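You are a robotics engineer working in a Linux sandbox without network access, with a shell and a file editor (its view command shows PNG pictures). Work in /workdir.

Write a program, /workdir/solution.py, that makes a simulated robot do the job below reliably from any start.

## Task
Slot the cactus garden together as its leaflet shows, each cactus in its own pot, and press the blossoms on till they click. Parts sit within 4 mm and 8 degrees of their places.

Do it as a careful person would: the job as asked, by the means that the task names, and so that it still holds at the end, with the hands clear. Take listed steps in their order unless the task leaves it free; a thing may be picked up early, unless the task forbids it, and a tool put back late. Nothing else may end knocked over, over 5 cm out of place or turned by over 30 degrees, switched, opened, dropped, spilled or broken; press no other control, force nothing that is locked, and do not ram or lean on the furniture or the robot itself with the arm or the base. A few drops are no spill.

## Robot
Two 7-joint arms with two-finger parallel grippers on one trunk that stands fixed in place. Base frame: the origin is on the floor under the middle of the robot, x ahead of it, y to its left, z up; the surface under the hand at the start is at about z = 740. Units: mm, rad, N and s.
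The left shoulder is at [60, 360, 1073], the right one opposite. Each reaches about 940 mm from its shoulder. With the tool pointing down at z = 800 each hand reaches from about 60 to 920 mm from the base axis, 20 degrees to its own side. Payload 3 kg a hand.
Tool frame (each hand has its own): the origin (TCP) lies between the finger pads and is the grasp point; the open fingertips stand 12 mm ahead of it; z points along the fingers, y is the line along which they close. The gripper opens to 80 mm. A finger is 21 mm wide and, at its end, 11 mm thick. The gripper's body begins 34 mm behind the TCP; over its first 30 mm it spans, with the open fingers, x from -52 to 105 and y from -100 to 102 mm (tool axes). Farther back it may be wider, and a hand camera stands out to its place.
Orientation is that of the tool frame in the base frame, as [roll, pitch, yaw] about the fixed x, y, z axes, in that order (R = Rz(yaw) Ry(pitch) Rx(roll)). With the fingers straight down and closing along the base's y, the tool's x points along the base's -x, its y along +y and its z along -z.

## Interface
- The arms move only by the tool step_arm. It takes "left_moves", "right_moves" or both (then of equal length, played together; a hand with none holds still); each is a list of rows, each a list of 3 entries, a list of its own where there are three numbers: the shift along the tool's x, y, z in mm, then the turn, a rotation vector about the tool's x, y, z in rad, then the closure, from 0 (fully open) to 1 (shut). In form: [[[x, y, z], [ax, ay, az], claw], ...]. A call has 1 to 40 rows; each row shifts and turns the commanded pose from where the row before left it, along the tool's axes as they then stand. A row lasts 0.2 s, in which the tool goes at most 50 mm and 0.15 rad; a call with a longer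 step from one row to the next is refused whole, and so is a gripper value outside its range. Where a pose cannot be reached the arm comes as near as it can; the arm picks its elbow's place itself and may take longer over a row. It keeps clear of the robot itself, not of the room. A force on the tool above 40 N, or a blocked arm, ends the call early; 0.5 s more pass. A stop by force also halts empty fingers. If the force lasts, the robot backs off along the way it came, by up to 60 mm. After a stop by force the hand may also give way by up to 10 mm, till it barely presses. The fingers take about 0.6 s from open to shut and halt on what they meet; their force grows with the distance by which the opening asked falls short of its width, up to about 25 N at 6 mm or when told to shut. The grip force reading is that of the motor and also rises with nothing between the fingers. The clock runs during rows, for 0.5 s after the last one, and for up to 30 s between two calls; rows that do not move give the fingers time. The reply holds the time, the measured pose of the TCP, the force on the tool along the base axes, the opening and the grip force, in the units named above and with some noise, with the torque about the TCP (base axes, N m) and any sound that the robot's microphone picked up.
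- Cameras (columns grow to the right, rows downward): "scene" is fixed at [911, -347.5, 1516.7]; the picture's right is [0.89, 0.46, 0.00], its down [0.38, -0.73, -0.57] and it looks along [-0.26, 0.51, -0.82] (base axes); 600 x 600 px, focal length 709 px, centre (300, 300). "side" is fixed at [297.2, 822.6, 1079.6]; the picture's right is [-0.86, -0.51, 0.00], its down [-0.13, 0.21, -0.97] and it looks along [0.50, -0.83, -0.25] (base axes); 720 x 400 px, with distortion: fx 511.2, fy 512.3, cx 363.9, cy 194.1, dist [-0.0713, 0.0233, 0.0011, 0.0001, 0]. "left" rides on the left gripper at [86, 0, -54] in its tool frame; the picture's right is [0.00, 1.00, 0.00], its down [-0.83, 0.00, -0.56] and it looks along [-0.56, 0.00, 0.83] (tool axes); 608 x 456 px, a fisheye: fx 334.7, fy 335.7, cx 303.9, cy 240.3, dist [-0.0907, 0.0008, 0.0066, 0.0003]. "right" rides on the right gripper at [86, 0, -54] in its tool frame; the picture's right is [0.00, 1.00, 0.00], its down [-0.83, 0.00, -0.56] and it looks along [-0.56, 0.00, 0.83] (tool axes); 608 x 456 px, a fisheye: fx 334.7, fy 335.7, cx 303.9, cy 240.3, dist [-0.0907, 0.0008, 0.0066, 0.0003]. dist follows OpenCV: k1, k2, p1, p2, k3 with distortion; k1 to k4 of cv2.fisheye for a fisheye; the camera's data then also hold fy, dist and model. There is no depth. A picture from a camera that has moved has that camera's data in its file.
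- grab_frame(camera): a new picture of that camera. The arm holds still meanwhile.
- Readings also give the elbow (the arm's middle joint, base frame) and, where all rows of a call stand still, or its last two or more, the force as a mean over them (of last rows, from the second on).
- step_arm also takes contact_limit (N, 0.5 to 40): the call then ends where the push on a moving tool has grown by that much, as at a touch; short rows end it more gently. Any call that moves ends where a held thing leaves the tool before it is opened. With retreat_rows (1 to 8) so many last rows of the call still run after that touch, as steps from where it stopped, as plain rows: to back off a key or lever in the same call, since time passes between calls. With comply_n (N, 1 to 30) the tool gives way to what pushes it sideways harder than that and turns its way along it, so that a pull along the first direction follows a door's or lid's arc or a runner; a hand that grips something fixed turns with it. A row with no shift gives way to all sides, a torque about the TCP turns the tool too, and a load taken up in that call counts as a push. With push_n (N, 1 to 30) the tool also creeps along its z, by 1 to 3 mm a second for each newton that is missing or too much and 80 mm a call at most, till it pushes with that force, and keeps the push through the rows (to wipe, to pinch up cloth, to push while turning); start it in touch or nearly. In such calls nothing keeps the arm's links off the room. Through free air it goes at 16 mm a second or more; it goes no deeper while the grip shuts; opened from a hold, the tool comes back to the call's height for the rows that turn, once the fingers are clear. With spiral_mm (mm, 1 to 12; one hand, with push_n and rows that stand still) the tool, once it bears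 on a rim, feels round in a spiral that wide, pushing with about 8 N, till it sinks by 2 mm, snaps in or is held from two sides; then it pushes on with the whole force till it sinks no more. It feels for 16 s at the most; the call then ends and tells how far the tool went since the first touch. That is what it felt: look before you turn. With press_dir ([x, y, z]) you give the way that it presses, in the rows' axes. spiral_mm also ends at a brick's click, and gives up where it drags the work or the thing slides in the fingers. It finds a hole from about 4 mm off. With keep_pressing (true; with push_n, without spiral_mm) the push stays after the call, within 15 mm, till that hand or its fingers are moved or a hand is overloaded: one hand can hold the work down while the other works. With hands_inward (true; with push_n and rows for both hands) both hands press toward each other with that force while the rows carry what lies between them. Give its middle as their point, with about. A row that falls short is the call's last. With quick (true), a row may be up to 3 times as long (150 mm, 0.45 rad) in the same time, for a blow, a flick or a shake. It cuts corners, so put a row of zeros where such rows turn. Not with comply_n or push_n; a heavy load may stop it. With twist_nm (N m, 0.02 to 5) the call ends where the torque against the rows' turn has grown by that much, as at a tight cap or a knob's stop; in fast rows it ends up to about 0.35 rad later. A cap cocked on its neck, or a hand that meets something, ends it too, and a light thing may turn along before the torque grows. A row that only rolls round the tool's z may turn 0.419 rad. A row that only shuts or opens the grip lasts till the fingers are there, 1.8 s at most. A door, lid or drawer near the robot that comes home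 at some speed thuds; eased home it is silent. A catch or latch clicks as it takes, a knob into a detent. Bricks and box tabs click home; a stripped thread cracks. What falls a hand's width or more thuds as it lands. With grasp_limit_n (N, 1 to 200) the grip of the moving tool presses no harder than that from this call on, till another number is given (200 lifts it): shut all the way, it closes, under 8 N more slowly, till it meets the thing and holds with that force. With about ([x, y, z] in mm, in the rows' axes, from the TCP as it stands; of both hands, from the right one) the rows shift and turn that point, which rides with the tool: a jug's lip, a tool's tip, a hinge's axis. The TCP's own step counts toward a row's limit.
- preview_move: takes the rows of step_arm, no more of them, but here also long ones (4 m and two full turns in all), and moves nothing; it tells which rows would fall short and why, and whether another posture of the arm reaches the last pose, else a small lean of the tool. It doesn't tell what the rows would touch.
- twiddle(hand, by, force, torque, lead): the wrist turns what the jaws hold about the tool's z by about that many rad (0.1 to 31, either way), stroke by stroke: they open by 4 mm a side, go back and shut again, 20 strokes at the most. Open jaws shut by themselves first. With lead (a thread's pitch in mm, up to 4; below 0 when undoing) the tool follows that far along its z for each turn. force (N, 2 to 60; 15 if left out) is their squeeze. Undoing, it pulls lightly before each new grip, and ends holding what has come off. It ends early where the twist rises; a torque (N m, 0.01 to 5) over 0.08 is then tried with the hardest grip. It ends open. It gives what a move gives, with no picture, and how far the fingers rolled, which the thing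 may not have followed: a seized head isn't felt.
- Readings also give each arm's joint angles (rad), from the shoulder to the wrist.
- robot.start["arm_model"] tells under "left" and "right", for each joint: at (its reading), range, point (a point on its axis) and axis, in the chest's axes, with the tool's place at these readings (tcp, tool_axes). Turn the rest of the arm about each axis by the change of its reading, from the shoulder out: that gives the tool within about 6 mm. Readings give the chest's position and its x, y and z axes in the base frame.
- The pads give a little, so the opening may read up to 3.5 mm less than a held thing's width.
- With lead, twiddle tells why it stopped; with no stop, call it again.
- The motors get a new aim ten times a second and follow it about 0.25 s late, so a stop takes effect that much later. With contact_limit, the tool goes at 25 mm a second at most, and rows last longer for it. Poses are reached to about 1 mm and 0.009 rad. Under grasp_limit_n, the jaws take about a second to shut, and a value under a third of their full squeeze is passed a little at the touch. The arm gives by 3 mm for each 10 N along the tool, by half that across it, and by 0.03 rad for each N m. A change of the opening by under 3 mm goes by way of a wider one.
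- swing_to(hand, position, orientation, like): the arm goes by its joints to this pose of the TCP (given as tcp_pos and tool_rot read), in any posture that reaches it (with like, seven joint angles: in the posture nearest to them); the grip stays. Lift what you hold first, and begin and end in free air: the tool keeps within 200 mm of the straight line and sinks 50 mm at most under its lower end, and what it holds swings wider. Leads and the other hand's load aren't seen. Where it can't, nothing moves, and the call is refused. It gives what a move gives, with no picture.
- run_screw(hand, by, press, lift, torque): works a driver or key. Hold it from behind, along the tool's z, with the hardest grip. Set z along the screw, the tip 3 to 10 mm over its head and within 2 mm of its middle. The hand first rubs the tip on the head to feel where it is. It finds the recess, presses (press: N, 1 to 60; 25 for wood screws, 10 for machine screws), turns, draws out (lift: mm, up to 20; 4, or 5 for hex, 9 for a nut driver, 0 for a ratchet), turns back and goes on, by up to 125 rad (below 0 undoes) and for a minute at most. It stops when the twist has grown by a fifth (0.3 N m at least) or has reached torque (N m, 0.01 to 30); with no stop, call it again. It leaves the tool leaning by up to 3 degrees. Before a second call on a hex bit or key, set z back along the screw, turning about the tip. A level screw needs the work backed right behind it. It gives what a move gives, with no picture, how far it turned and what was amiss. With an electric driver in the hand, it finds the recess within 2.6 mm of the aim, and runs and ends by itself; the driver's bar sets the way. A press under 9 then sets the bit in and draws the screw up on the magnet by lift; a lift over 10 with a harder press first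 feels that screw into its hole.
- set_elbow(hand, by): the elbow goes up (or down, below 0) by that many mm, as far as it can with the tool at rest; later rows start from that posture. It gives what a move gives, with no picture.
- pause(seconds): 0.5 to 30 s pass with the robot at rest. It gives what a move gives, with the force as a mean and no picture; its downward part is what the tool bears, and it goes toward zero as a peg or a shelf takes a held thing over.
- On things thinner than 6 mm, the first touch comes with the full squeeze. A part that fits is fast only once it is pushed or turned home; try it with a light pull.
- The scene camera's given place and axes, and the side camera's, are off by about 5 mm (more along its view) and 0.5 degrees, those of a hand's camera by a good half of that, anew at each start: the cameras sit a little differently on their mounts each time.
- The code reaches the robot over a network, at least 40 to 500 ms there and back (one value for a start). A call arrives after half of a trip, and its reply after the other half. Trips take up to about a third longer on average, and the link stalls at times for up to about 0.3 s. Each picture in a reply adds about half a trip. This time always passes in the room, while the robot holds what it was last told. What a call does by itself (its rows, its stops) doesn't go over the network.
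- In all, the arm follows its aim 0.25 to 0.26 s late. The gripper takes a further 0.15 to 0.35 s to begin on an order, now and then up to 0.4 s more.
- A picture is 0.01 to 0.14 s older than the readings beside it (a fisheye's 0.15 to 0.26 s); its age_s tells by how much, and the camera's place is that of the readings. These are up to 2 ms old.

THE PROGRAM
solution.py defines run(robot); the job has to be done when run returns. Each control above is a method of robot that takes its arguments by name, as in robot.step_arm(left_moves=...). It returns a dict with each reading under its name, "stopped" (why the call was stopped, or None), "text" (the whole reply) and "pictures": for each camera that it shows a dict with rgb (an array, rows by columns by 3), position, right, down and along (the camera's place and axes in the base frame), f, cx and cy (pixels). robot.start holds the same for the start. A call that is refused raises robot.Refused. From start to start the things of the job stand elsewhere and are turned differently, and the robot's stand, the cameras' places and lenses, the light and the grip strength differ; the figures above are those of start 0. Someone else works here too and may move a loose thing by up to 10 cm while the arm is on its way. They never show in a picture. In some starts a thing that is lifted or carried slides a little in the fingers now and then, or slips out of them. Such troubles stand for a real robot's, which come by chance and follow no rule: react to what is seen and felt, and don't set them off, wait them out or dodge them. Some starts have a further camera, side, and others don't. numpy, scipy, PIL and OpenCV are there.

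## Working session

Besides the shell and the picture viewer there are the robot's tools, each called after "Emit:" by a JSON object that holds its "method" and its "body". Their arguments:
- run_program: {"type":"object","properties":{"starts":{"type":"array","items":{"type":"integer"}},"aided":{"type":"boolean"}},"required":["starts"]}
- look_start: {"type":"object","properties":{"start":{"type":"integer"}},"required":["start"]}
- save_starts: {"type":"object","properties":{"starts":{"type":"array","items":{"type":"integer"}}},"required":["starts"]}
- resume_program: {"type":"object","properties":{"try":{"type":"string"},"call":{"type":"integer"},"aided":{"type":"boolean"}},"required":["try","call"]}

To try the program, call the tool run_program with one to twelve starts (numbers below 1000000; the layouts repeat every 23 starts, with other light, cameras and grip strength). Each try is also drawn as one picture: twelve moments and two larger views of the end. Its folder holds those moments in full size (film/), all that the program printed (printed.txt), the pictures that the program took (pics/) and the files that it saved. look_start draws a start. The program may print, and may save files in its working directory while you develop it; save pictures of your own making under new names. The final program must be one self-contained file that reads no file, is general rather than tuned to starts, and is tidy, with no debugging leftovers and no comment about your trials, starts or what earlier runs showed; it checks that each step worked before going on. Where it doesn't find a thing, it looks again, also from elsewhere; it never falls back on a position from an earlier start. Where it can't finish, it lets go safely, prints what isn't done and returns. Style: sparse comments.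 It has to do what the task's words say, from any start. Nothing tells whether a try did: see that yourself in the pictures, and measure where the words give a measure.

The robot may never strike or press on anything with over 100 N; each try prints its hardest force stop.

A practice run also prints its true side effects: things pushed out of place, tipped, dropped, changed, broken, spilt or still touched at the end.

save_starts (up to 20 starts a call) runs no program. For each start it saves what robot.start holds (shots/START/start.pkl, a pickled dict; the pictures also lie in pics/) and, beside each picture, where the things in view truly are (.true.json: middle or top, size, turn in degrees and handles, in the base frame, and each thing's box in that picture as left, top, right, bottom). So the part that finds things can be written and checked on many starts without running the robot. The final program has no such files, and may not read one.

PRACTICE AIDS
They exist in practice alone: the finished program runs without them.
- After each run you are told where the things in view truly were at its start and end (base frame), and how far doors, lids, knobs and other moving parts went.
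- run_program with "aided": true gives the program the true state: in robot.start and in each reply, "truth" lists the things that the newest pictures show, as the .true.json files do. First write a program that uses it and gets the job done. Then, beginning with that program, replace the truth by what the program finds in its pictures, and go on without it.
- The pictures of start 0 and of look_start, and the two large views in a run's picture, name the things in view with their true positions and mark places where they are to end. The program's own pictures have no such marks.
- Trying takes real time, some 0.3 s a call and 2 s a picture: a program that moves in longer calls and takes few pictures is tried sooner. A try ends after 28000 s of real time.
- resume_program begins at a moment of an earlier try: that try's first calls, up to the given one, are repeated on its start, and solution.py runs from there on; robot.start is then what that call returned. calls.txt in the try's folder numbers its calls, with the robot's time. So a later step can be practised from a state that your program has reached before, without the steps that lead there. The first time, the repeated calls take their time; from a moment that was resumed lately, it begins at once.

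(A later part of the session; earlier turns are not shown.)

View /workdir/v/a.png

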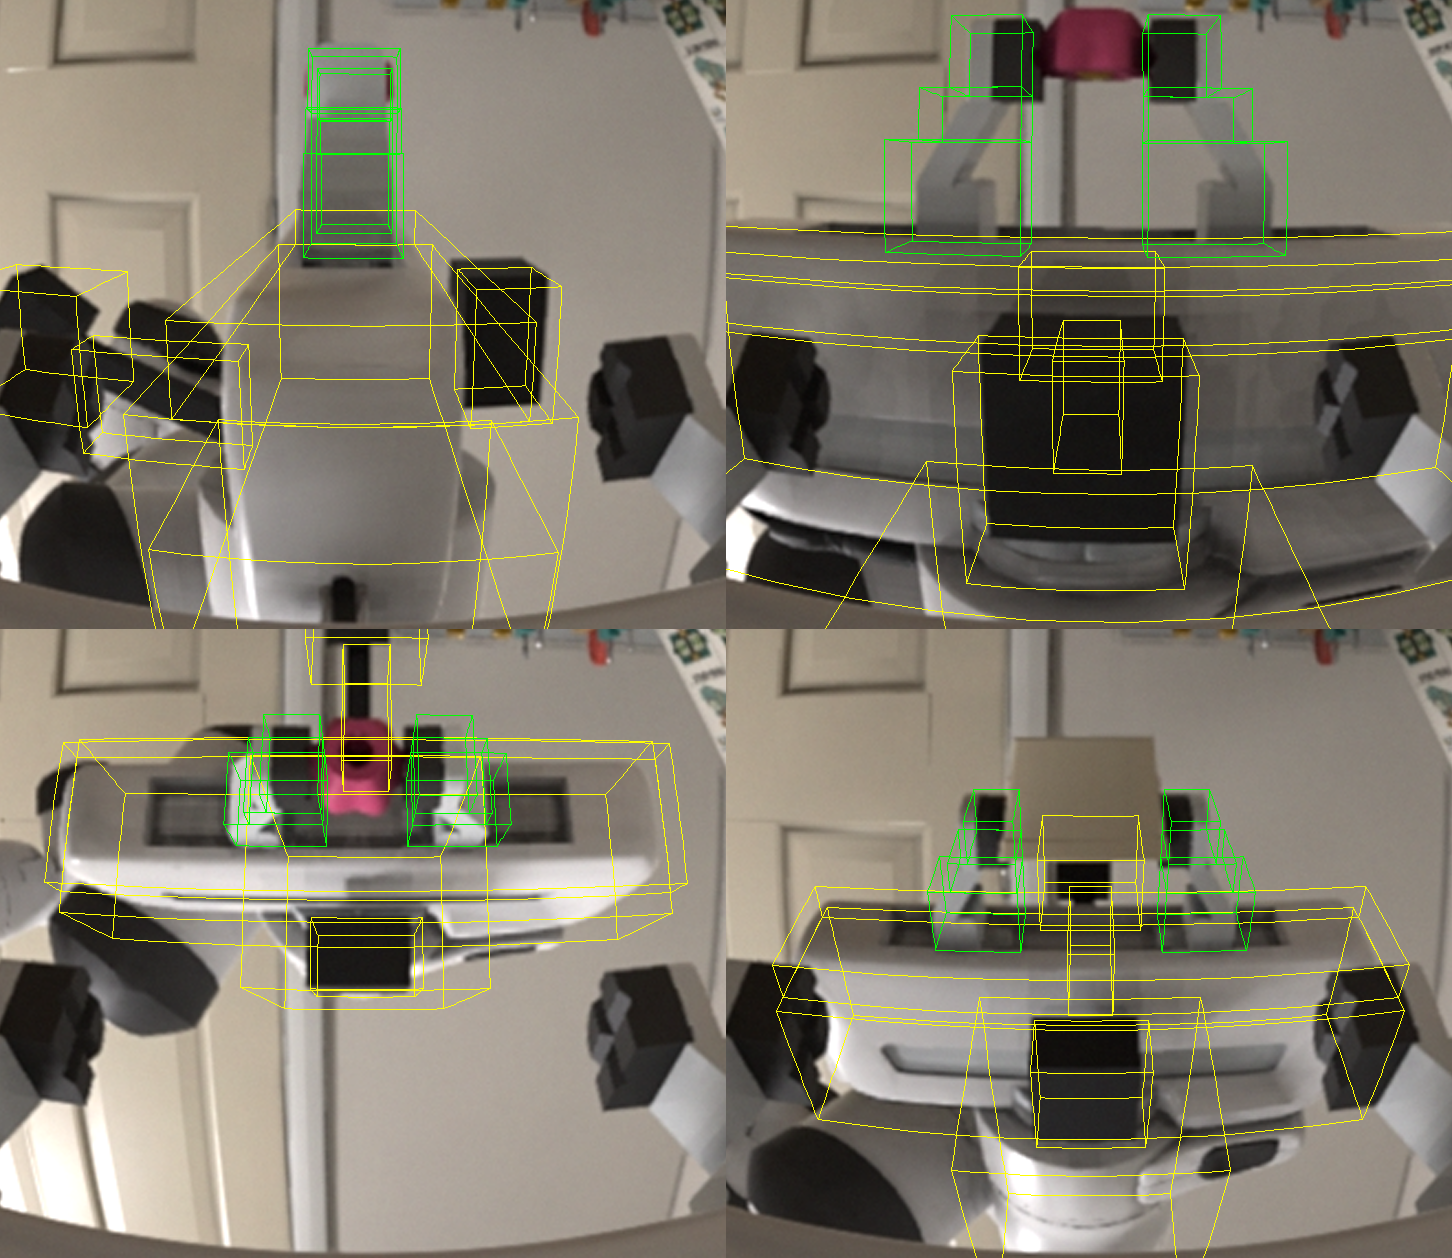

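```bash
cd /workdir; ls; wc -l src/*.py; cat src/a_math.py src/b_shapes.py
```

```text
exp
pics
runs
shots
solution.py
src
start0
tools
v
   64 src/a_math.py
  196 src/b_shapes.py
  296 src/c_vision.py
  144 src/d_arm.py
  153 src/e_cell.py
   89 src/f_survey.py
  136 src/g_jobs.py
 1078 total
"""Assembles the cactus garden: one hand carries each part, the other hand's camera watches."""
import itertools

import cv2
import numpy as np
from scipy.spatial.transform import Rotation

# ---------------------------------------------------------------- poses (4 x 4, mm)


def shift(x=0.0, y=0.0, z=0.0):
    T = np.eye(4)
    T[:3, 3] = x, y, z
    return T


def twist(d):
    T = shift(*d[:3])
    T[:3, :3] = Rotation.from_rotvec(d[3:]).as_matrix()
    return T


def turn(axis, degrees):
    return twist(np.radians(degrees) * np.eye(6)[3 + "xyz".index(axis)])


def inv(T):
    U = np.eye(4)
    U[:3, :3] = T[:3, :3].T
    U[:3, 3] = -T[:3, 3] @ T[:3, :3]
    return U


def between(A, B):
    """Shift and rotation vector that lead from A to B, in A's axes."""
    D = inv(A) @ B
    return np.r_[D[:3, 3], Rotation.from_matrix(D[:3, :3]).as_rotvec()]


def gap(A, B):
    d = between(A, B)
    return np.linalg.norm(d[:3]), np.degrees(np.linalg.norm(d[3:]))


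def act(T, points):
    return points @ T[:3, :3].T + T[:3, 3]


def unit(v):
    return v / (np.linalg.norm(v, axis=-1, keepdims=True) + 1e-12)


def heading(T):
    return np.degrees(np.arctan2(T[1, 0] - T[0, 1], T[0, 0] + T[1, 1]))


def lattice(*axes):
    return np.array(list(itertools.product(*axes)), float)


def spaced(a, b, step):
    return np.linspace(a, b, int(np.ceil(abs(b - a) / step)) + 1)


# ---------------------------------------------------------------- what the things look like

# log(R/G), log(B/G), least and greatest brightness against the table's
COLOURS = {
    "board": (0.33, -0.37, 0.25, 1.1), "pine": (0.15, -0.25, 0.45, 1.5),
    "soil": (0.24, -0.18, 0.2, 0.75), "white": (0.02, -0.02, 0.7, 2.8),
    "pink": (0.66, 0.16, 0.3, 1.4),
    "orange": (0.48, -0.29, 0.2, 1.1), "cream": (0.06, -0.09, 0.4, 2.0),
    "blue": (-0.28, 0.31, 0.2, 1.2), "round": (-0.25, -0.74, 0.25, 1.3),
    "paddle": (-0.66, -0.13, 0.2, 1.2), "tall": (-0.61, -0.42, 0.15, 1.0),
    "yellow": (0.13, -0.60, 0.3, 1.8), "tan": (0.20, -0.35, 0.35, 1.8),
    "cut": (0.27, -0.22, 0.1, 0.75), "hole": None, "any": None,
}
COLOUR = {name: i for i, name in enumerate(COLOURS)}
X, Y, Z = np.eye(3)
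PLY = 5.0

# half outlines (across, up) of the flat parts, from the middle of the foot
OUTLINES = {
    "broad tall": [
        (0, 0), (18, 0), (20, 3), (20, 24), (14, 30), (14, 55), (30, 55), (35.3, 57.2),
        (37.5, 62.5), (37.5, 89.5), (35.3, 94.8), (30, 97), (24.7, 94.8), (22.5, 89.5), (22.5, 71),
        (14, 71), (14, 101), (12.1, 108), (7.5, 113), (2.9, 115), (2.9, 59), (0, 59)],
    "broad paddle": [
        (0, 0), (18, 0), (20, 3), (20, 24), (14, 31), (19, 39), (22, 49), (23, 60), (22, 72),
        (29, 75), (35, 82), (38, 91), (36, 96), (31, 97.5), (23, 95), (15.5, 87), (10, 93),
        (2.9, 96), (2.9, 49), (0, 49)],
    "broad round": [
        (0, 0), (18, 0), (20, 3), (20, 24), (13.5, 31.5), (22.5, 37), (30.3, 45), (34, 53), (35, 60),
        (34, 67), (30.3, 75), (22.5, 83), (13.4, 87.7), (2.9, 90), (2.9, 45.5), (0, 45.5)],
    "pegged tall": [
        (0, 58.5), (2.9, 58.5), (2.9, 2), (4.5, 0), (12, 0), (14, 3), (14, 24), (13.7, 70), (27, 70),
        (31.6, 71.9), (33.5, 76.5), (33.5, 95.5), (31.6, 100), (27, 102), (22.4, 100), (20.5, 95.5),
        (20.5, 83), (13.7, 83), (13.7, 101), (12, 108), (7.5, 113), (2.75, 115), (2.75, 122),
        (1.5, 124), (0, 124)],
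    "pegged paddle": [
        (0, 49), (2.9, 49), (2.9, 2), (4.5, 0), (12, 0), (14, 3), (14, 24), (12, 30.5), (17, 39),
        (20, 49), (20.5, 59), (27, 60), (33, 65), (36, 72), (33.5, 76.5), (28, 77.5), (19, 74.5),
        (15, 85), (9, 92), (2.75, 95), (2.75, 102), (1.5, 104), (0, 104)],
    "pegged round": [
        (0, 46), (2.9, 46), (2.9, 2), (4.5, 0), (12, 0), (14, 3), (14, 24), (12, 31), (20, 36.5),
        (26.8, 44.5), (30, 52), (31, 59.5), (30, 67), (26.8, 74.5), (20, 82.5), (12, 87.2),
        (2.75, 89.4), (2.75, 96), (1.5, 98), (0, 98)],
    "sign": [
        (0, 0), (18, 0), (20, 2), (20, 10), (31, 10), (33, 12), (33, 29), (31, 31), (0, 31)],
    "fence": [(0, 0), (98, 0), (100, 2), (100, 10), (123, 10)] + [
        p for c in range(115, -1, -23)
        for p in ((c + 8, 58), (c, 68), (c - 8, 58), (c - 8, 36), (c - 15, 36)) if p[0] >= 0],
}


class Shape:
    """Edges, coloured surface samples and solid boxes of a rigid thing, in its own frame."""

    def __init__(self, boxes, step=2.5):
        self.boxes, self.step, self.mask = np.array(boxes, float), step, None
        self.edges = np.zeros((0, 14))  # point, tangent, normals and colours left and right
        self.skin = np.zeros((0, 8))    # point, normal, colour, weight
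        grids = [lattice(*[spaced(a, b, 2 * step) for a, b in zip(*box)]) for box in self.boxes]
        self.hull = np.vstack([g[(g[:, None] == box).any((1, 2))] for g, box in zip(grids, self.boxes)])

    def line(self, a, b, left, right, colours):
        n = max(1, round(np.linalg.norm(b - a) / self.step))
        points = a + (np.arange(n)[:, None] + 0.5) / n * (b - a)
        rest = np.r_[unit(b - a), unit(left), unit(right), [COLOUR[c] for c in colours]]
        self.edges = np.vstack([self.edges, np.c_[points, np.tile(rest, (n, 1))]])

    def rim(self, corners, normal, face, side):
        """A closed border with the face on its left."""
        for a, b in zip(corners, np.roll(corners, -1, 0)):
            if np.linalg.norm(b - a) > 1e-6:
                colour = face((a + b) / 2) if callable(face) else face
                self.line(a, b, normal, np.cross(b - a, normal), (colour, side))

    def paint(self, points, normal, colour, weight=1.0):
        rest = np.r_[normal, COLOUR[colour], weight / len(points)]
        self.skin = np.vstack([self.skin, np.c_[points, np.tile(rest, (len(points), 1))]])

    def covers(self, points):
        cells = np.rint((points[..., 1:] + (130, 10)) * 4).astype(int)
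        return self.mask[cells[..., 1].clip(0, 559), cells[..., 0].clip(0, 1039)]


def rectangle(dx, dy, z, x=0.0, y=0.0):
    return np.array([(1, -1, 0), (1, 1, 0), (-1, 1, 0), (-1, -1, 0)]) * (dx / 2, dy / 2, 0) + (x, y, z)


def border(corners, step):
    return np.vstack([np.linspace(a, b, int(np.linalg.norm(b - a) / step) + 1, endpoint=False)
                      for a, b in zip(corners, np.roll(corners, -1, 0))])


def plate_shape(name, colour, tab):
    half = np.array(OUTLINES[name], float)
    outline = np.vstack([half, half[::-1] * (-1, 1)])
    width, height = half.max(0)
    s = Shape([[(-PLY / 2, -width, 0), (PLY / 2, width, height)]], 4.0 if width > 60 else 2.0)
    image = np.zeros((560, 1040), np.uint8)
    cv2.fillPoly(image, [np.rint((outline + (130, 10)) * 4).astype(np.int32)], 1)
    depth = (cv2.distanceTransform(image, cv2.DIST_L2, 3)
             - cv2.distanceTransform(1 - image, cv2.DIST_L2, 3)) / 4
    s.mask = depth
    s.hull = s.hull[s.covers(s.hull) > -1]
    pitch = max(4.0, np.sqrt(width * height) / 8)
    grid = lattice([0], np.arange(-width - 8, width + 9, pitch), np.arange(tab + 3, height + 9, pitch))
    inside = s.covers(grid)
    for sign in (1, -1):
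        corners = np.c_[np.full(len(outline), sign * PLY / 2), outline * (sign, 1)]
        s.rim(corners, sign * X, lambda p: colour if p[2] > tab else "tan", "cut")
        foot = half[np.abs(half[:, 1] - tab) < 0.1, 0].min() - 1
        start = 4.0 if name.startswith("pegged") else 0.0
        for a, b in ((-foot, -start), (start, foot)):
            s.line(np.array([sign * PLY / 2, sign * a, tab]), np.array([sign * PLY / 2, sign * b, tab]),
                   sign * X, sign * X, (colour, "tan"))
        s.paint(grid[inside > 1.5] + sign * X * PLY / 2, sign * X, colour)
        s.paint(grid[(inside < -4) & (inside > -10)] + sign * X * PLY / 2, sign * X, colour, -0.6)
    s.hull = np.vstack([s.hull, s.edges[::2, :3]])
    return s


POT = (45.0, 53.0, 32.0)
POT_FOOT = (39.0, 48.0)


def pot_shape(colour):
    dx, dy, h = POT
    s = Shape([[(-dx / 2, -dy / 2, h - 5), (dx / 2, dy / 2, h)],
               [(-POT_FOOT[0] / 2, -POT_FOOT[1] / 2, 0), (POT_FOOT[0] / 2, POT_FOOT[1] / 2, h)]])
    top, band, foot = rectangle(dx, dy, h), rectangle(dx, dy, h - 5), rectangle(*POT_FOOT, 0)
    s.rim(top, Z, colour, colour)
    s.rim(foot[::-1], -Z, "any", colour)
    soil = rectangle(dx - 4, dy - 4, h)
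    normals = [X, Y, -X, -Y]
    for i in range(4):
        j = (i + 1) % 4
        s.line(soil[i], soil[j], Z, Z, ("soil", colour))
        s.line(foot[j], band[j], normals[i], normals[j], (colour, colour))
        wall = [top[i] + f * (top[j] - top[i]) - normals[i] * d / 12 - d * Z
                for f in (0.15, 0.38, 0.62, 0.85) for d in (4, 13, 22)]
        s.paint(np.array(wall), normals[i], colour, 0.7)
    s.paint(lattice([-16, -9, 9, 16], [-20, -10, 10, 20], [h]), Z, "soil")
    s.paint(border(rectangle(dx + 14, dy + 14, h), 12), Z, "soil", -0.7)
    return s


BOARD = (110.0, 270.0, 16.0)
POCKETS = {"blue": 88.0, "orange": 0.0, "cream": -88.0}
SLOT_OFFSET = 44.0


def block_shape(dx, dy, h, colour="pine"):
    s = Shape([[(-dx / 2, -dy / 2, 0), (dx / 2, dy / 2, h)]], 4.0)
    s.rim(rectangle(dx, dy, h), Z, colour, colour)
    s.paint(border(rectangle(dx - 12, dy - 12, h), 22), Z, colour)
    s.paint(border(rectangle(dx + 26, dy + 26, h), 28), Z, colour, -0.8)
    return s


def board_shape():
    s, h = block_shape(*BOARD, "board"), BOARD[2]
    holes = [rectangle(41, 50.5, h, 0, y) for y in POCKETS.values()]
    for hole in holes + [rectangle(5.8, 201, h, SLOT_OFFSET), rectangle(5.8, 41, h, -SLOT_OFFSET)]:
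        s.rim(hole[::-1], Z, "board", "hole")
    return s


def blossom_shape():
    s = Shape([[(-9, -9, 0), (9, 9, 14)], [(-11, -12.5, 6), (11, 12.5, 13)]], 1.5)
    a = np.radians(np.arange(0, 360, 10))
    ring = np.c_[np.sin(-a), np.cos(a), 0 * a]
    s.rim(ring * (10.3 + 2.4 * np.abs(np.cos(3 * a)))[:, None] + 13 * Z, Z, "pink", "pink")
    for a, b in zip(ring[::2] * 4, np.roll(ring[::2] * 4, -1, 0)):
        s.line(a + 14 * Z, b + 14 * Z, Z, Z, ("yellow", "pink"))
    s.paint(ring[::4] * 7.5 + 13 * Z, Z, "pink")
    s.paint(ring[::4] * 21 + 13 * Z, Z, "pink", -0.6)
    return s


def leaflet_shape():
    """The sheet lies in z = 0 and rises along x from its lower edge; its stand is a wedge."""
    s = Shape([[(0, -210, -4), (306, 210, 0)]], 6.0)
    sides = lattice(spaced(0, 300, 12), (-210, 210), spaced(-270, 0, 12))
    s.hull = np.vstack([s.hull, sides[(sides[:, 2] > -1.75 * sides[:, 0]) & (sides[:, 2] > 0.58 * sides[:, 0] - 240)]])
    return s


def hand_boxes(opening):
    boxes = [[(-24, -102, -48), (24, 102, -34)], [(-31, -102, -105), (31, 102, -48)],
             [(-52, -17, -82), (-30, 17, -45)], [(70, -22, -84), (110, 22, -48)],
             [(30, -9, -98), (78, 9, -66)], [(-48, -48, -270), (48, 48, -105)]]
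    for side, (thick, back, front) in itertools.product((1, -1), ((14, -2, 12), (20, -12, -2), (27, -34, -12))):
        a, b = sorted((side * opening / 2, side * (opening / 2 + thick)))
        boxes.append([(-10.5, a, back), (10.5, b, front)])
    return np.array(boxes, float)
```

```bash
cd /workdir; cat src/c_vision.py src/d_arm.py
```

```text
# ---------------------------------------------------------------- finding things in pictures


def spread(mm, degrees):
    return np.r_[np.ones(3) * mm, np.radians(np.ones(3) * degrees)]


class Link:
    """An uncertain pose: the estimate, and the prior's mean and deviation along its own axes."""

    def __init__(self, pose, sigma):
        self.set(pose, sigma)

    def set(self, pose, sigma=None):
        self.pose, self.mean = pose.copy(), pose.copy()
        if sigma is not None:
            self.sigma = sigma


def compose(chain):
    T = np.eye(4)
    for link in chain:
        T = T @ link.pose
    return T


class Thing:
    def __init__(self, name, shape, pose=None):
        self.name, self.shape = name, shape
        self.link = Link(np.eye(4) if pose is None else pose, spread(3, 3))
        self.carrier = []

    @property
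    def chain(self):
        return self.carrier + [self.link]

    @property
    def pose(self):
        return compose(self.chain)


def white_point(rgb):
    """Chroma and brightness of the grey things that fill most of a picture."""
    pixels = rgb[::3, ::3].reshape(-1, 3).astype(float)
    pixels = pixels[(pixels.min(1) > 50) & (pixels.max(1) < 245)]
    logs = np.log(pixels + 4)
    chroma, centre = logs[:, (0, 2)] - logs[:, 1:2], np.zeros(2)
    for radius in np.repeat([0.25, 0.15, 0.1, 0.07, 0.05], 4):
        near = np.linalg.norm(chroma - centre, axis=1) < radius
        centre = chroma[near].mean(0)
    return centre, np.median(pixels[near].mean(1))


class Picture:
    def __init__(self, data, chain, white, hands):
        self.chain, self.hands, self.data = chain, hands, data
        self.rgb = cv2.GaussianBlur(data["rgb"].astype(np.float32), (0, 0), 0.6)
        logs = np.log(self.rgb + 4)
        self.chroma = logs[..., (0, 2)] - logs[..., 1:2] - white[0].astype(np.float32)
        self.light = np.log((self.rgb.max(2) + self.rgb.mean(2) + 2) / (2 * np.float32(white[1])))
        self.maps = {}

    @property
    def pose(self):
        return compose(self.chain)

    def likeness(self, colour):
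        if colour not in self.maps:
            red, blue, dim, bright = list(COLOURS.values())[colour]
            centre = np.float32([red, blue])
            size = np.linalg.norm(centre)
            off = self.chroma - centre
            along = off @ unit(centre)
            across = (off ** 2).sum(2) - along ** 2
            along = np.where(along > 0, along / (0.06 + 0.5 * size), along / (0.05 + 0.25 * size))
            beyond = np.maximum(0, np.maximum(np.log(dim) - self.light, self.light - np.log(bright)))
            cost = along ** 2 + across / (0.05 + 0.13 * size) ** 2 + (beyond / 0.15) ** 2
            self.maps[colour] = np.exp(-cost / 2).astype(np.float32)
        return self.maps[colour]

    def project(self, points):
        """Pixels of points in the camera's frame, and which of them are in the picture."""
        d, (k1, k2, k3, k4) = self.data, map(float, self.data["dist"])
        r = np.hypot(points[..., 0], points[..., 1]) + 1e-9
        angle = np.arctan2(r, points[..., 2])
        a = np.minimum(angle, 1.4) ** 2
        scale = angle * (1 + a * (k1 + a * (k2 + a * (k3 + a * k4)))) / r
        u, v = points[..., 0] * scale * d["f"] + d["cx"], points[..., 1] * scale * d["fy"] + d["cy"]
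        rows, columns = self.light.shape
        return np.stack([u, v], -1), (angle < 1.02) & (u > 4) & (v > 4) & (u < columns - 5) & (v < rows - 5)


def hidden(eye, points, hands, things, own=None):
    """Which world points lie behind a hand or one of the things, seen from the eye."""
    blocked = np.zeros(len(points), bool)
    solids = [(pose, boxes, None) for pose, boxes in hands]
    for pose, boxes, thing in solids + [(t.pose, t.shape.boxes, t) for t in things]:
        flat = thing is not None and thing.shape.mask is not None
        if thing is not None and thing is own and not flat:
            continue
        back = inv(pose)
        start = act(back, points)
        rays = act(back, eye) - start + 1e-9
        margin = np.array([-1.5, 1.5] if thing is None else [0, 0])[:, None, None]
        cuts = (boxes[:, :, None] + margin - start) / rays
        near, far = cuts.min(1).max(-1), cuts.max(1).min(-1)
        near = np.maximum(near, 0.6 / np.linalg.norm(rays, axis=1))
        hit = ((near < far) & (far < 1)).any(0)
        if flat and hit.any():
            along = np.linspace(near[0, hit], far[0, hit], 12)[..., None]
            depth = thing.shape.covers(start[hit] + along * rays[hit])
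            hit[hit] = (depth > (0.5 if thing is own else -0.7)).any(0)
        blocked |= hit
    return blocked


def sample(image, uv):
    uv = uv.astype(np.float32)
    return cv2.remap(image, uv[..., 0], uv[..., 1], cv2.INTER_LINEAR, borderMode=cv2.BORDER_REPLICATE)


def colour_match(pictures, shape, poses, most=200):
    """How well the pictures show the shape's colours, for each of many poses."""
    total, count = np.zeros(len(poses)), np.zeros(len(poses))
    stride = len(shape.skin) // most + 1
    skin = shape.skin[np.random.default_rng(0).permutation(len(shape.skin))[::stride]].astype(np.float32)
    for picture in pictures:
        local = (inv(picture.pose) @ poses).astype(np.float32)
        turned = local[:, :3, :3].transpose(0, 2, 1)
        points = skin[:, :3] @ turned + local[:, None, :3, 3]
        towards = unit((turned @ -local[:, :3, 3:])[..., 0])
        uv, seen = picture.project(points)
        weight = seen * np.clip(3 * towards @ skin[:, 3:6].T - 0.3, 0, 1) * skin[:, 7] * stride
        for colour in np.unique(skin[:, 6]):
            of = skin[:, 6] == colour
            total += (sample(picture.likeness(int(colour)), uv[:, of]) * weight[:, of]).sum(1)
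        count += weight.clip(0).sum(1)
    return total / (count + 0.3)


def brighter(pictures, inside, outside, poses):
    """How much brighter the inside points look than their partners, for each of many poses."""
    total, count = np.zeros(len(poses)), np.zeros(len(poses))
    for picture in pictures:
        local = inv(picture.pose) @ poses
        (a, seen), (b, _) = (picture.project(points @ local[:, :3, :3].transpose(0, 2, 1) + local[:, None, :3, 3])
                             for points in (inside, outside))
        total += (seen * np.clip(sample(picture.light, a) - sample(picture.light, b), -0.3, 0.3)).sum(1)
        count += seen.sum(1)
    return total / (count + len(inside) / 2) / 0.3


def search(pictures, shape, centre, extent, rest, keep=4):
    """Places round the centre where the shape, resting like rest, best matches the colours."""
    def poses(places):
        T = np.tile(np.eye(4), (len(places), 1, 1))
        T[:, :3, :3] = Rotation.from_euler("z", places[:, 2:]).as_matrix()
        T[:, :2, 3] = places[:, :2]
        return centre @ T @ rest

    rng = np.random.default_rng(0)
    limits = np.array([*extent, np.pi])
    places = rng.uniform(-limits, limits, (int(np.clip(np.prod(extent) / 5, 3000, 24000)), 3))
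    score = colour_match(pictures, shape, poses(places), 30)
    for count, brood, stride in ((6 * keep, 60, (9, 9, 0.3)), (3 * keep, 60, (4, 4, 0.12)),
                                 (2 * keep, 60, (2, 2, 0.05)), (keep, 1, (0, 0, 0))):
        chosen = []
        for i in np.argsort(-score)[:2000]:
            if len(chosen) < count and all(np.hypot(*(places[i] - c)[:2]) > 22 for c in chosen):
                chosen.append(places[i])
        noise = rng.normal(size=(len(chosen), brood, 3)) * stride
        noise[:, 0] = 0
        places = (np.array(chosen)[:, None] + noise).reshape(-1, 3)
        score = colour_match(pictures, shape, poses(places))
    return list(zip(poses(places), score))


class Sighting:
    """A thing's predicted edges in one picture, and the picture's edges beside each of them."""

    def __init__(self, picture, thing, scene, reach):
        self.picture, self.thing = picture, thing
        edges = thing.shape.edges
        camera = picture.pose
        local = inv(camera) @ thing.pose
        points = act(local, edges[:, :3])
        facing = -(edges[:, 6:12].reshape(-1, 2, 3) @ local[:3, :3].T * unit(points)[:, None]).sum(-1)
        uv, seen = picture.project(points)
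        slope = np.stack([picture.project(points + 0.01 * e)[0] - uv for e in np.eye(3)], -1) / 0.01
        tangent = np.einsum("nij,nj->ni", slope, edges[:, 3:6] @ local[:3, :3].T)
        length = np.linalg.norm(tangent, axis=1)
        hole = edges[:, 13] == COLOUR["hole"]
        seen &= (np.where(hole, facing[:, 0], facing.max(1)) > 0.08) & (length > 0.4)
        seen[seen] = ~hidden(camera[:3, 3], act(camera, points[seen]), picture.hands, scene, thing)
        self.count = seen.sum()
        if not self.count:
            return
        self.edges, self.uv, facing, hole = edges[seen], uv[seen], facing[seen], hole[seen]
        tangent = unit(tangent[seen])
        self.normal = tangent[:, ::-1] * (1, -1)
        self.points = act(camera, points[seen])
        self.gradient = np.einsum("ni,nij->nj", self.normal, slope[seen]) @ camera[:3, :3].T
        self.weight = np.minimum(1, length[seen] * thing.shape.step / 4)

        offsets = np.arange(-reach - 2, reach + 2.1, 0.5)
        line = self.uv[:, None] + offsets[:, None] * self.normal[:, None]
        profile = sum(sample(picture.rgb, line + k * tangent[:, None]) for k in (-1, 0, 1)) / 3
        change = (profile[:, 4:-2] - profile[:, 2:-4]) / (profile[:, 3:-3].mean(2, keepdims=True) + 25)
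        contrast = np.linalg.norm(change, axis=2)
        before, here, after = contrast[:, :-2], contrast[:, 1:-1], contrast[:, 2:]
        self.offsets = offsets[4:-4]
        self.found = self.offsets + 0.25 * (after - before) / np.maximum(2 * here - before - after, 1e-6)
        cue, cues = np.zeros(here.shape), np.zeros((self.count, 1))
        for side, part in ((0, slice(7, -1)), (1, slice(1, -7))):
            for colour in np.unique(self.edges[:, 12 + side]).astype(int):
                of = (self.edges[:, 12 + side] == colour) & (facing[:, side] > 0.15)
                if colour < COLOUR["hole"] and of.any():
                    cue[of] += sample(picture.likeness(colour), line[of][:, part])
                    cues[of] += 1
        cue = np.where(cues > 0, cue / np.maximum(cues, 1), 0.5)
        darker = np.where(hole[:, None] & (change[:, 1:-1].sum(2) < 0), 0.05, 1)
        peak = (here >= before) & (here > after)
        self.merit = peak * here ** 2 / (here ** 2 + 0.07 ** 2) * (0.25 + 0.75 * cue) * darker

    def jacobian(self, link):
        J = np.zeros((self.count, 6))
        for sign, chain in ((1, self.thing.chain), (-1, self.picture.chain)):
            if link in chain:
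                frame = compose(chain[:chain.index(link) + 1])
                g = self.gradient @ frame[:3, :3]
                J += sign * np.c_[g, np.cross(act(inv(frame), self.points), g)]
        return J

    def match(self, expected, tolerance):
        value = self.merit * np.exp(-0.5 * np.minimum(((self.found - expected[:, None]) / tolerance) ** 2, 60))
        best = np.arange(self.count), value.argmax(1)
        return np.where(value[best] > 0, self.found[best], expected), value[best]


def sightings(pictures, things, scene, reach):
    found = [Sighting(p, t, scene, reach) for p in pictures for t in things]
    return [s for s in found if s.count >= 4]


def align(pictures, things, scene, link, sigma, reach=14):
    """Coarse search for one link's pose, within about twice sigma."""
    seen = sightings(pictures, things, scene, reach)
    if not seen:
        return
    J = np.vstack([s.jacobian(link) for s in seen])
    merit = np.vstack([s.merit * s.weight[:, None] for s in seen]).astype(np.float32)
    keep = slice(None, None, len(J) // 500 + 1)
    J, merit = J[keep], merit[keep]
    rng = np.random.default_rng(0)
    tries = rng.normal(size=(3000, 6)) * sigma
    tries[0] = 0
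    for blur, stride in ((3.5, 0.3), (2.5, 0.15), (2.0, 0.07), (1.5, 0.0)):
        kernel = np.exp(-0.5 * (np.arange(-8, 9) / blur) ** 2)
        padded = np.pad(merit, ((0, 0), (9, 9)))
        table = np.max([np.roll(padded, k - 8, 1) * w for k, w in enumerate(kernel)], 0)
        cells = np.rint((tries @ J.T + reach) * 2 + 9).clip(0, table.shape[1] - 1).astype(int)
        score = table[np.arange(len(J)), cells].mean(1) - 0.002 * ((tries / sigma) ** 2).sum(1)
        best = tries[np.argsort(-score)[:30]]
        tries = np.vstack([best, np.repeat(best, 40, 0) + rng.normal(size=(1200, 6)) * sigma * stride])
    link.pose = link.pose @ twist(best[0])


def refine(pictures, things, scene, links, reaches=(5, 3, 2)):
    """Least-squares fit of the links to the pictures' edges; returns their remaining deviations."""
    stiffness = np.concatenate([link.sigma for link in links]) ** -2.0
    H = np.diag(stiffness)
    for reach in reaches:
        seen = sightings(pictures, things, scene, reach)
        rows = [np.hstack([s.jacobian(link) for link in links]) for s in seen]
        prior = np.concatenate([between(link.pose, link.mean) for link in links])
        step = np.zeros(len(prior))
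        for tolerance in np.geomspace(reach / 2, max(0.7, reach / 4), 4):
            H, b = np.diag(stiffness), stiffness * prior
            for s, J in zip(seen, rows):
                found, value = s.match(J @ step, tolerance)
                weighted = J.T * (s.weight * value)
                H += weighted @ J
                b = b + weighted @ found
            step = np.linalg.solve(H, b)
        for link, d in zip(links, step.reshape(-1, 6)):
            link.pose = link.pose @ twist(d)
    return np.sqrt(np.diag(np.linalg.inv(H))).reshape(-1, 6)


def agreement(pictures, thing, scene):
    """The share of the thing's visible edges that the pictures bear out, and how much is visible."""
    seen = sightings(pictures, [thing], scene, 2)
    amount = sum(s.weight.sum() for s in seen)
    return sum(s.weight @ s.match(np.zeros(s.count), 1.0)[1] for s in seen) / (amount + 5), amount


# ---------------------------------------------------------------- the arms

DOWN = turn("y", 180)
STILL = [[0.0, 0.0, 0.0], [0.0, 0.0, 0.0]]
UPPER_ARM, FOREARM = 326.6, 392.8


class Trouble(Exception):
    pass


def raised(T, by):
    return shift(z=by) @ T


def camera_pose(data):
    T = shift(*data["position"])
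    T[:3, :3] = Rotation.from_matrix(np.column_stack([data["right"], data["down"], data["along"]])).as_matrix()
    return T


def distance_to_boxes(points, boxes):
    if not len(points):
        return 100.0
    outside = np.maximum(boxes[:, None, 0] - points, points - boxes[:, None, 1])
    return (np.linalg.norm(outside.clip(0), axis=2) + outside.max(2).clip(None, 0)).min()


class Arm:
    def __init__(self, robot, side):
        self.robot, self.side, self.sign = robot, side, 1 if side == "left" else -1
        self.reply, self.held = robot.start, None
        chest = np.array(robot.start["chest position"])
        self.shoulder = chest + np.array([60, 360 * self.sign, 0]) @ np.array(robot.start["chest axes"])
        self.opening = self.width
        self.arrive(self.reading)
        first = robot.start["pictures"][side]
        self.mount = Link(inv(self.pose) @ camera_pose(first), spread(3, 0.5))
        self.white = white_point(first["rgb"])

    @property
    def pose(self):
        return self.link.pose

    @property
    def reading(self):
        T = shift(*self.reply[self.side + "_tcp_pos"])
        T[:3, :3] = Rotation.from_euler("xyz", self.reply[self.side + "_tool_rot"]).as_matrix()
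        return T

    @property
    def width(self):
        return self.reply[self.side + "_gripper_width"]

    @property
    def force(self):
        return np.array(self.reply[self.side + "_force"])

    @property
    def boxes(self):
        return hand_boxes(self.width)

    def arrive(self, pose):
        self.link = Link(pose, spread(0.5, 0.15))
        if self.held:
            self.held.carrier[0] = self.link

    def wrist(self, T):
        flange = T[:3, 3] - 210 * T[:3, 2]
        back = self.shoulder - flange
        return flange + 88 * unit(back - (back @ T[:3, 2]) * T[:3, 2])

    def angles(self, T):
        """The tool's lean (a rotation vector) and its yaw, unwound as the last joint has it."""
        axis = np.cross(-Z, T[:3, 2])
        lean = unit(axis) * np.arccos(np.clip(-T[2, 2], -1, 1))
        yaw = heading(inv(twist(np.r_[0, 0, 0, lean])) @ T @ DOWN)
        out = T[:3, 3] - 210 * T[:3, 2] - self.shoulder
        middle = np.degrees(np.arctan2(out[1], out[0])) - 45 * self.sign
        roll = (yaw - middle + 180) % 360 - 180
        return lean, middle + roll, roll

    def slack(self, T):
        """Room left, in mm or degrees, before the arm is stretched or its last joint at a stop."""
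        stretch = UPPER_ARM + FOREARM - np.linalg.norm(self.wrist(T) - self.shoulder)
        return min(stretch - 6, 148 - abs(self.angles(T)[2]))

    def spheres(self, T):
        """Centres and radii that enclose the arm from the elbow on."""
        wrist = self.wrist(T)
        span = min(np.linalg.norm(wrist - self.shoulder), UPPER_ARM + FOREARM - 1)
        out = unit(wrist - self.shoulder)
        along = (span ** 2 + UPPER_ARM ** 2 - FOREARM ** 2) / (2 * span)
        elbow = self.shoulder + along * out + np.sqrt(max(0, UPPER_ARM ** 2 - along ** 2)) * unit(Z - out[2] * out)
        hand = np.array([(0, y, -68, 48) for y in (-75, -38, 0, 38, 75)] + [
            (90, 0, -66, 32), (0, 45, -12, 30), (0, -45, -12, 30), (0, 0, -135, 62), (0, 0, -210, 75)])
        return np.vstack([np.c_[act(T, hand[:, :3]), hand[:, 3]],
                          np.c_[np.linspace(wrist, elbow, 7), np.full(7, 75)]])

    def line(self, A, B, step, turn_step=0.13):
        (lean_a, yaw_a, _), (lean_b, yaw_b, _) = self.angles(A), self.angles(B)
        swing = np.linalg.norm(lean_b - lean_a) + np.radians(abs(yaw_b - yaw_a))
        n = int(max(np.linalg.norm(B[:3, 3] - A[:3, 3]) / step, swing / turn_step)) + 1
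        return [twist(np.r_[A[:3, 3] + f * (B[:3, 3] - A[:3, 3]), lean_a + f * (lean_b - lean_a)])
                @ turn("z", yaw_a + f * (yaw_b - yaw_a)) @ DOWN for f in np.arange(1, n + 1) / n]

    def rows(self, poses):
        closure = float(np.clip(1 - self.opening / 80, 0, 1))
        steps = [between(A, B) for A, B in zip([self.pose] + poses, poses)]
        return [[d[:3].tolist(), d[3:].tolist(), closure] for d in steps]

    def reaches(self, waypoints):
        poses = [T for A, B in zip([self.pose] + waypoints, waypoints) for T in self.line(A, B, 70, 0.35)]
        if len(poses) > 40:
            poses = waypoints
        return "fall short" not in self.robot.preview_move(**{self.side + "_moves": self.rows(poses)})["text"]

    def run(self, poses, **options):
        """Plays the poses as rows. Returns whether the hand got to the last one."""
        for first in range(0, len(poses), 40):
            batch, start = poses[first:first + 40], self.pose
            self.reply = self.robot.step_arm(**{self.side + "_moves": self.rows(batch)}, **options)
            off, angle = gap(batch[-1], self.reading)
            if self.reply["stopped"] or "out of reach" in self.reply["text"] or "push_n" in options:
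                way = batch[-1][:3, 3] - start[:3, 3]
                if "on the row's line" in (self.reply["stopped"] or "") and gap(start, batch[-1])[1] < 1:
                    got = unit(way) * ((self.reading - start)[:3, 3] @ unit(way))
                    self.arrive(shift(*got) @ start)
                else:
                    self.arrive(self.reading)
                return False
            trust = 0.3 * min(1, gap(start, batch[-1])[0] / 80) if off < 4 and angle < 1.2 else 0.6
            self.arrive(batch[-1] @ twist(trust * between(batch[-1], self.reading)))
        return True

    def move(self, target, step=40, **options):
        settle = [] if "contact_limit" in options else [target] * 2
        return self.run(self.line(self.pose, target, step) + settle, **options)

    def grip(self, opening, **options):
        self.opening = opening
        self.run([self.pose], **options)
```

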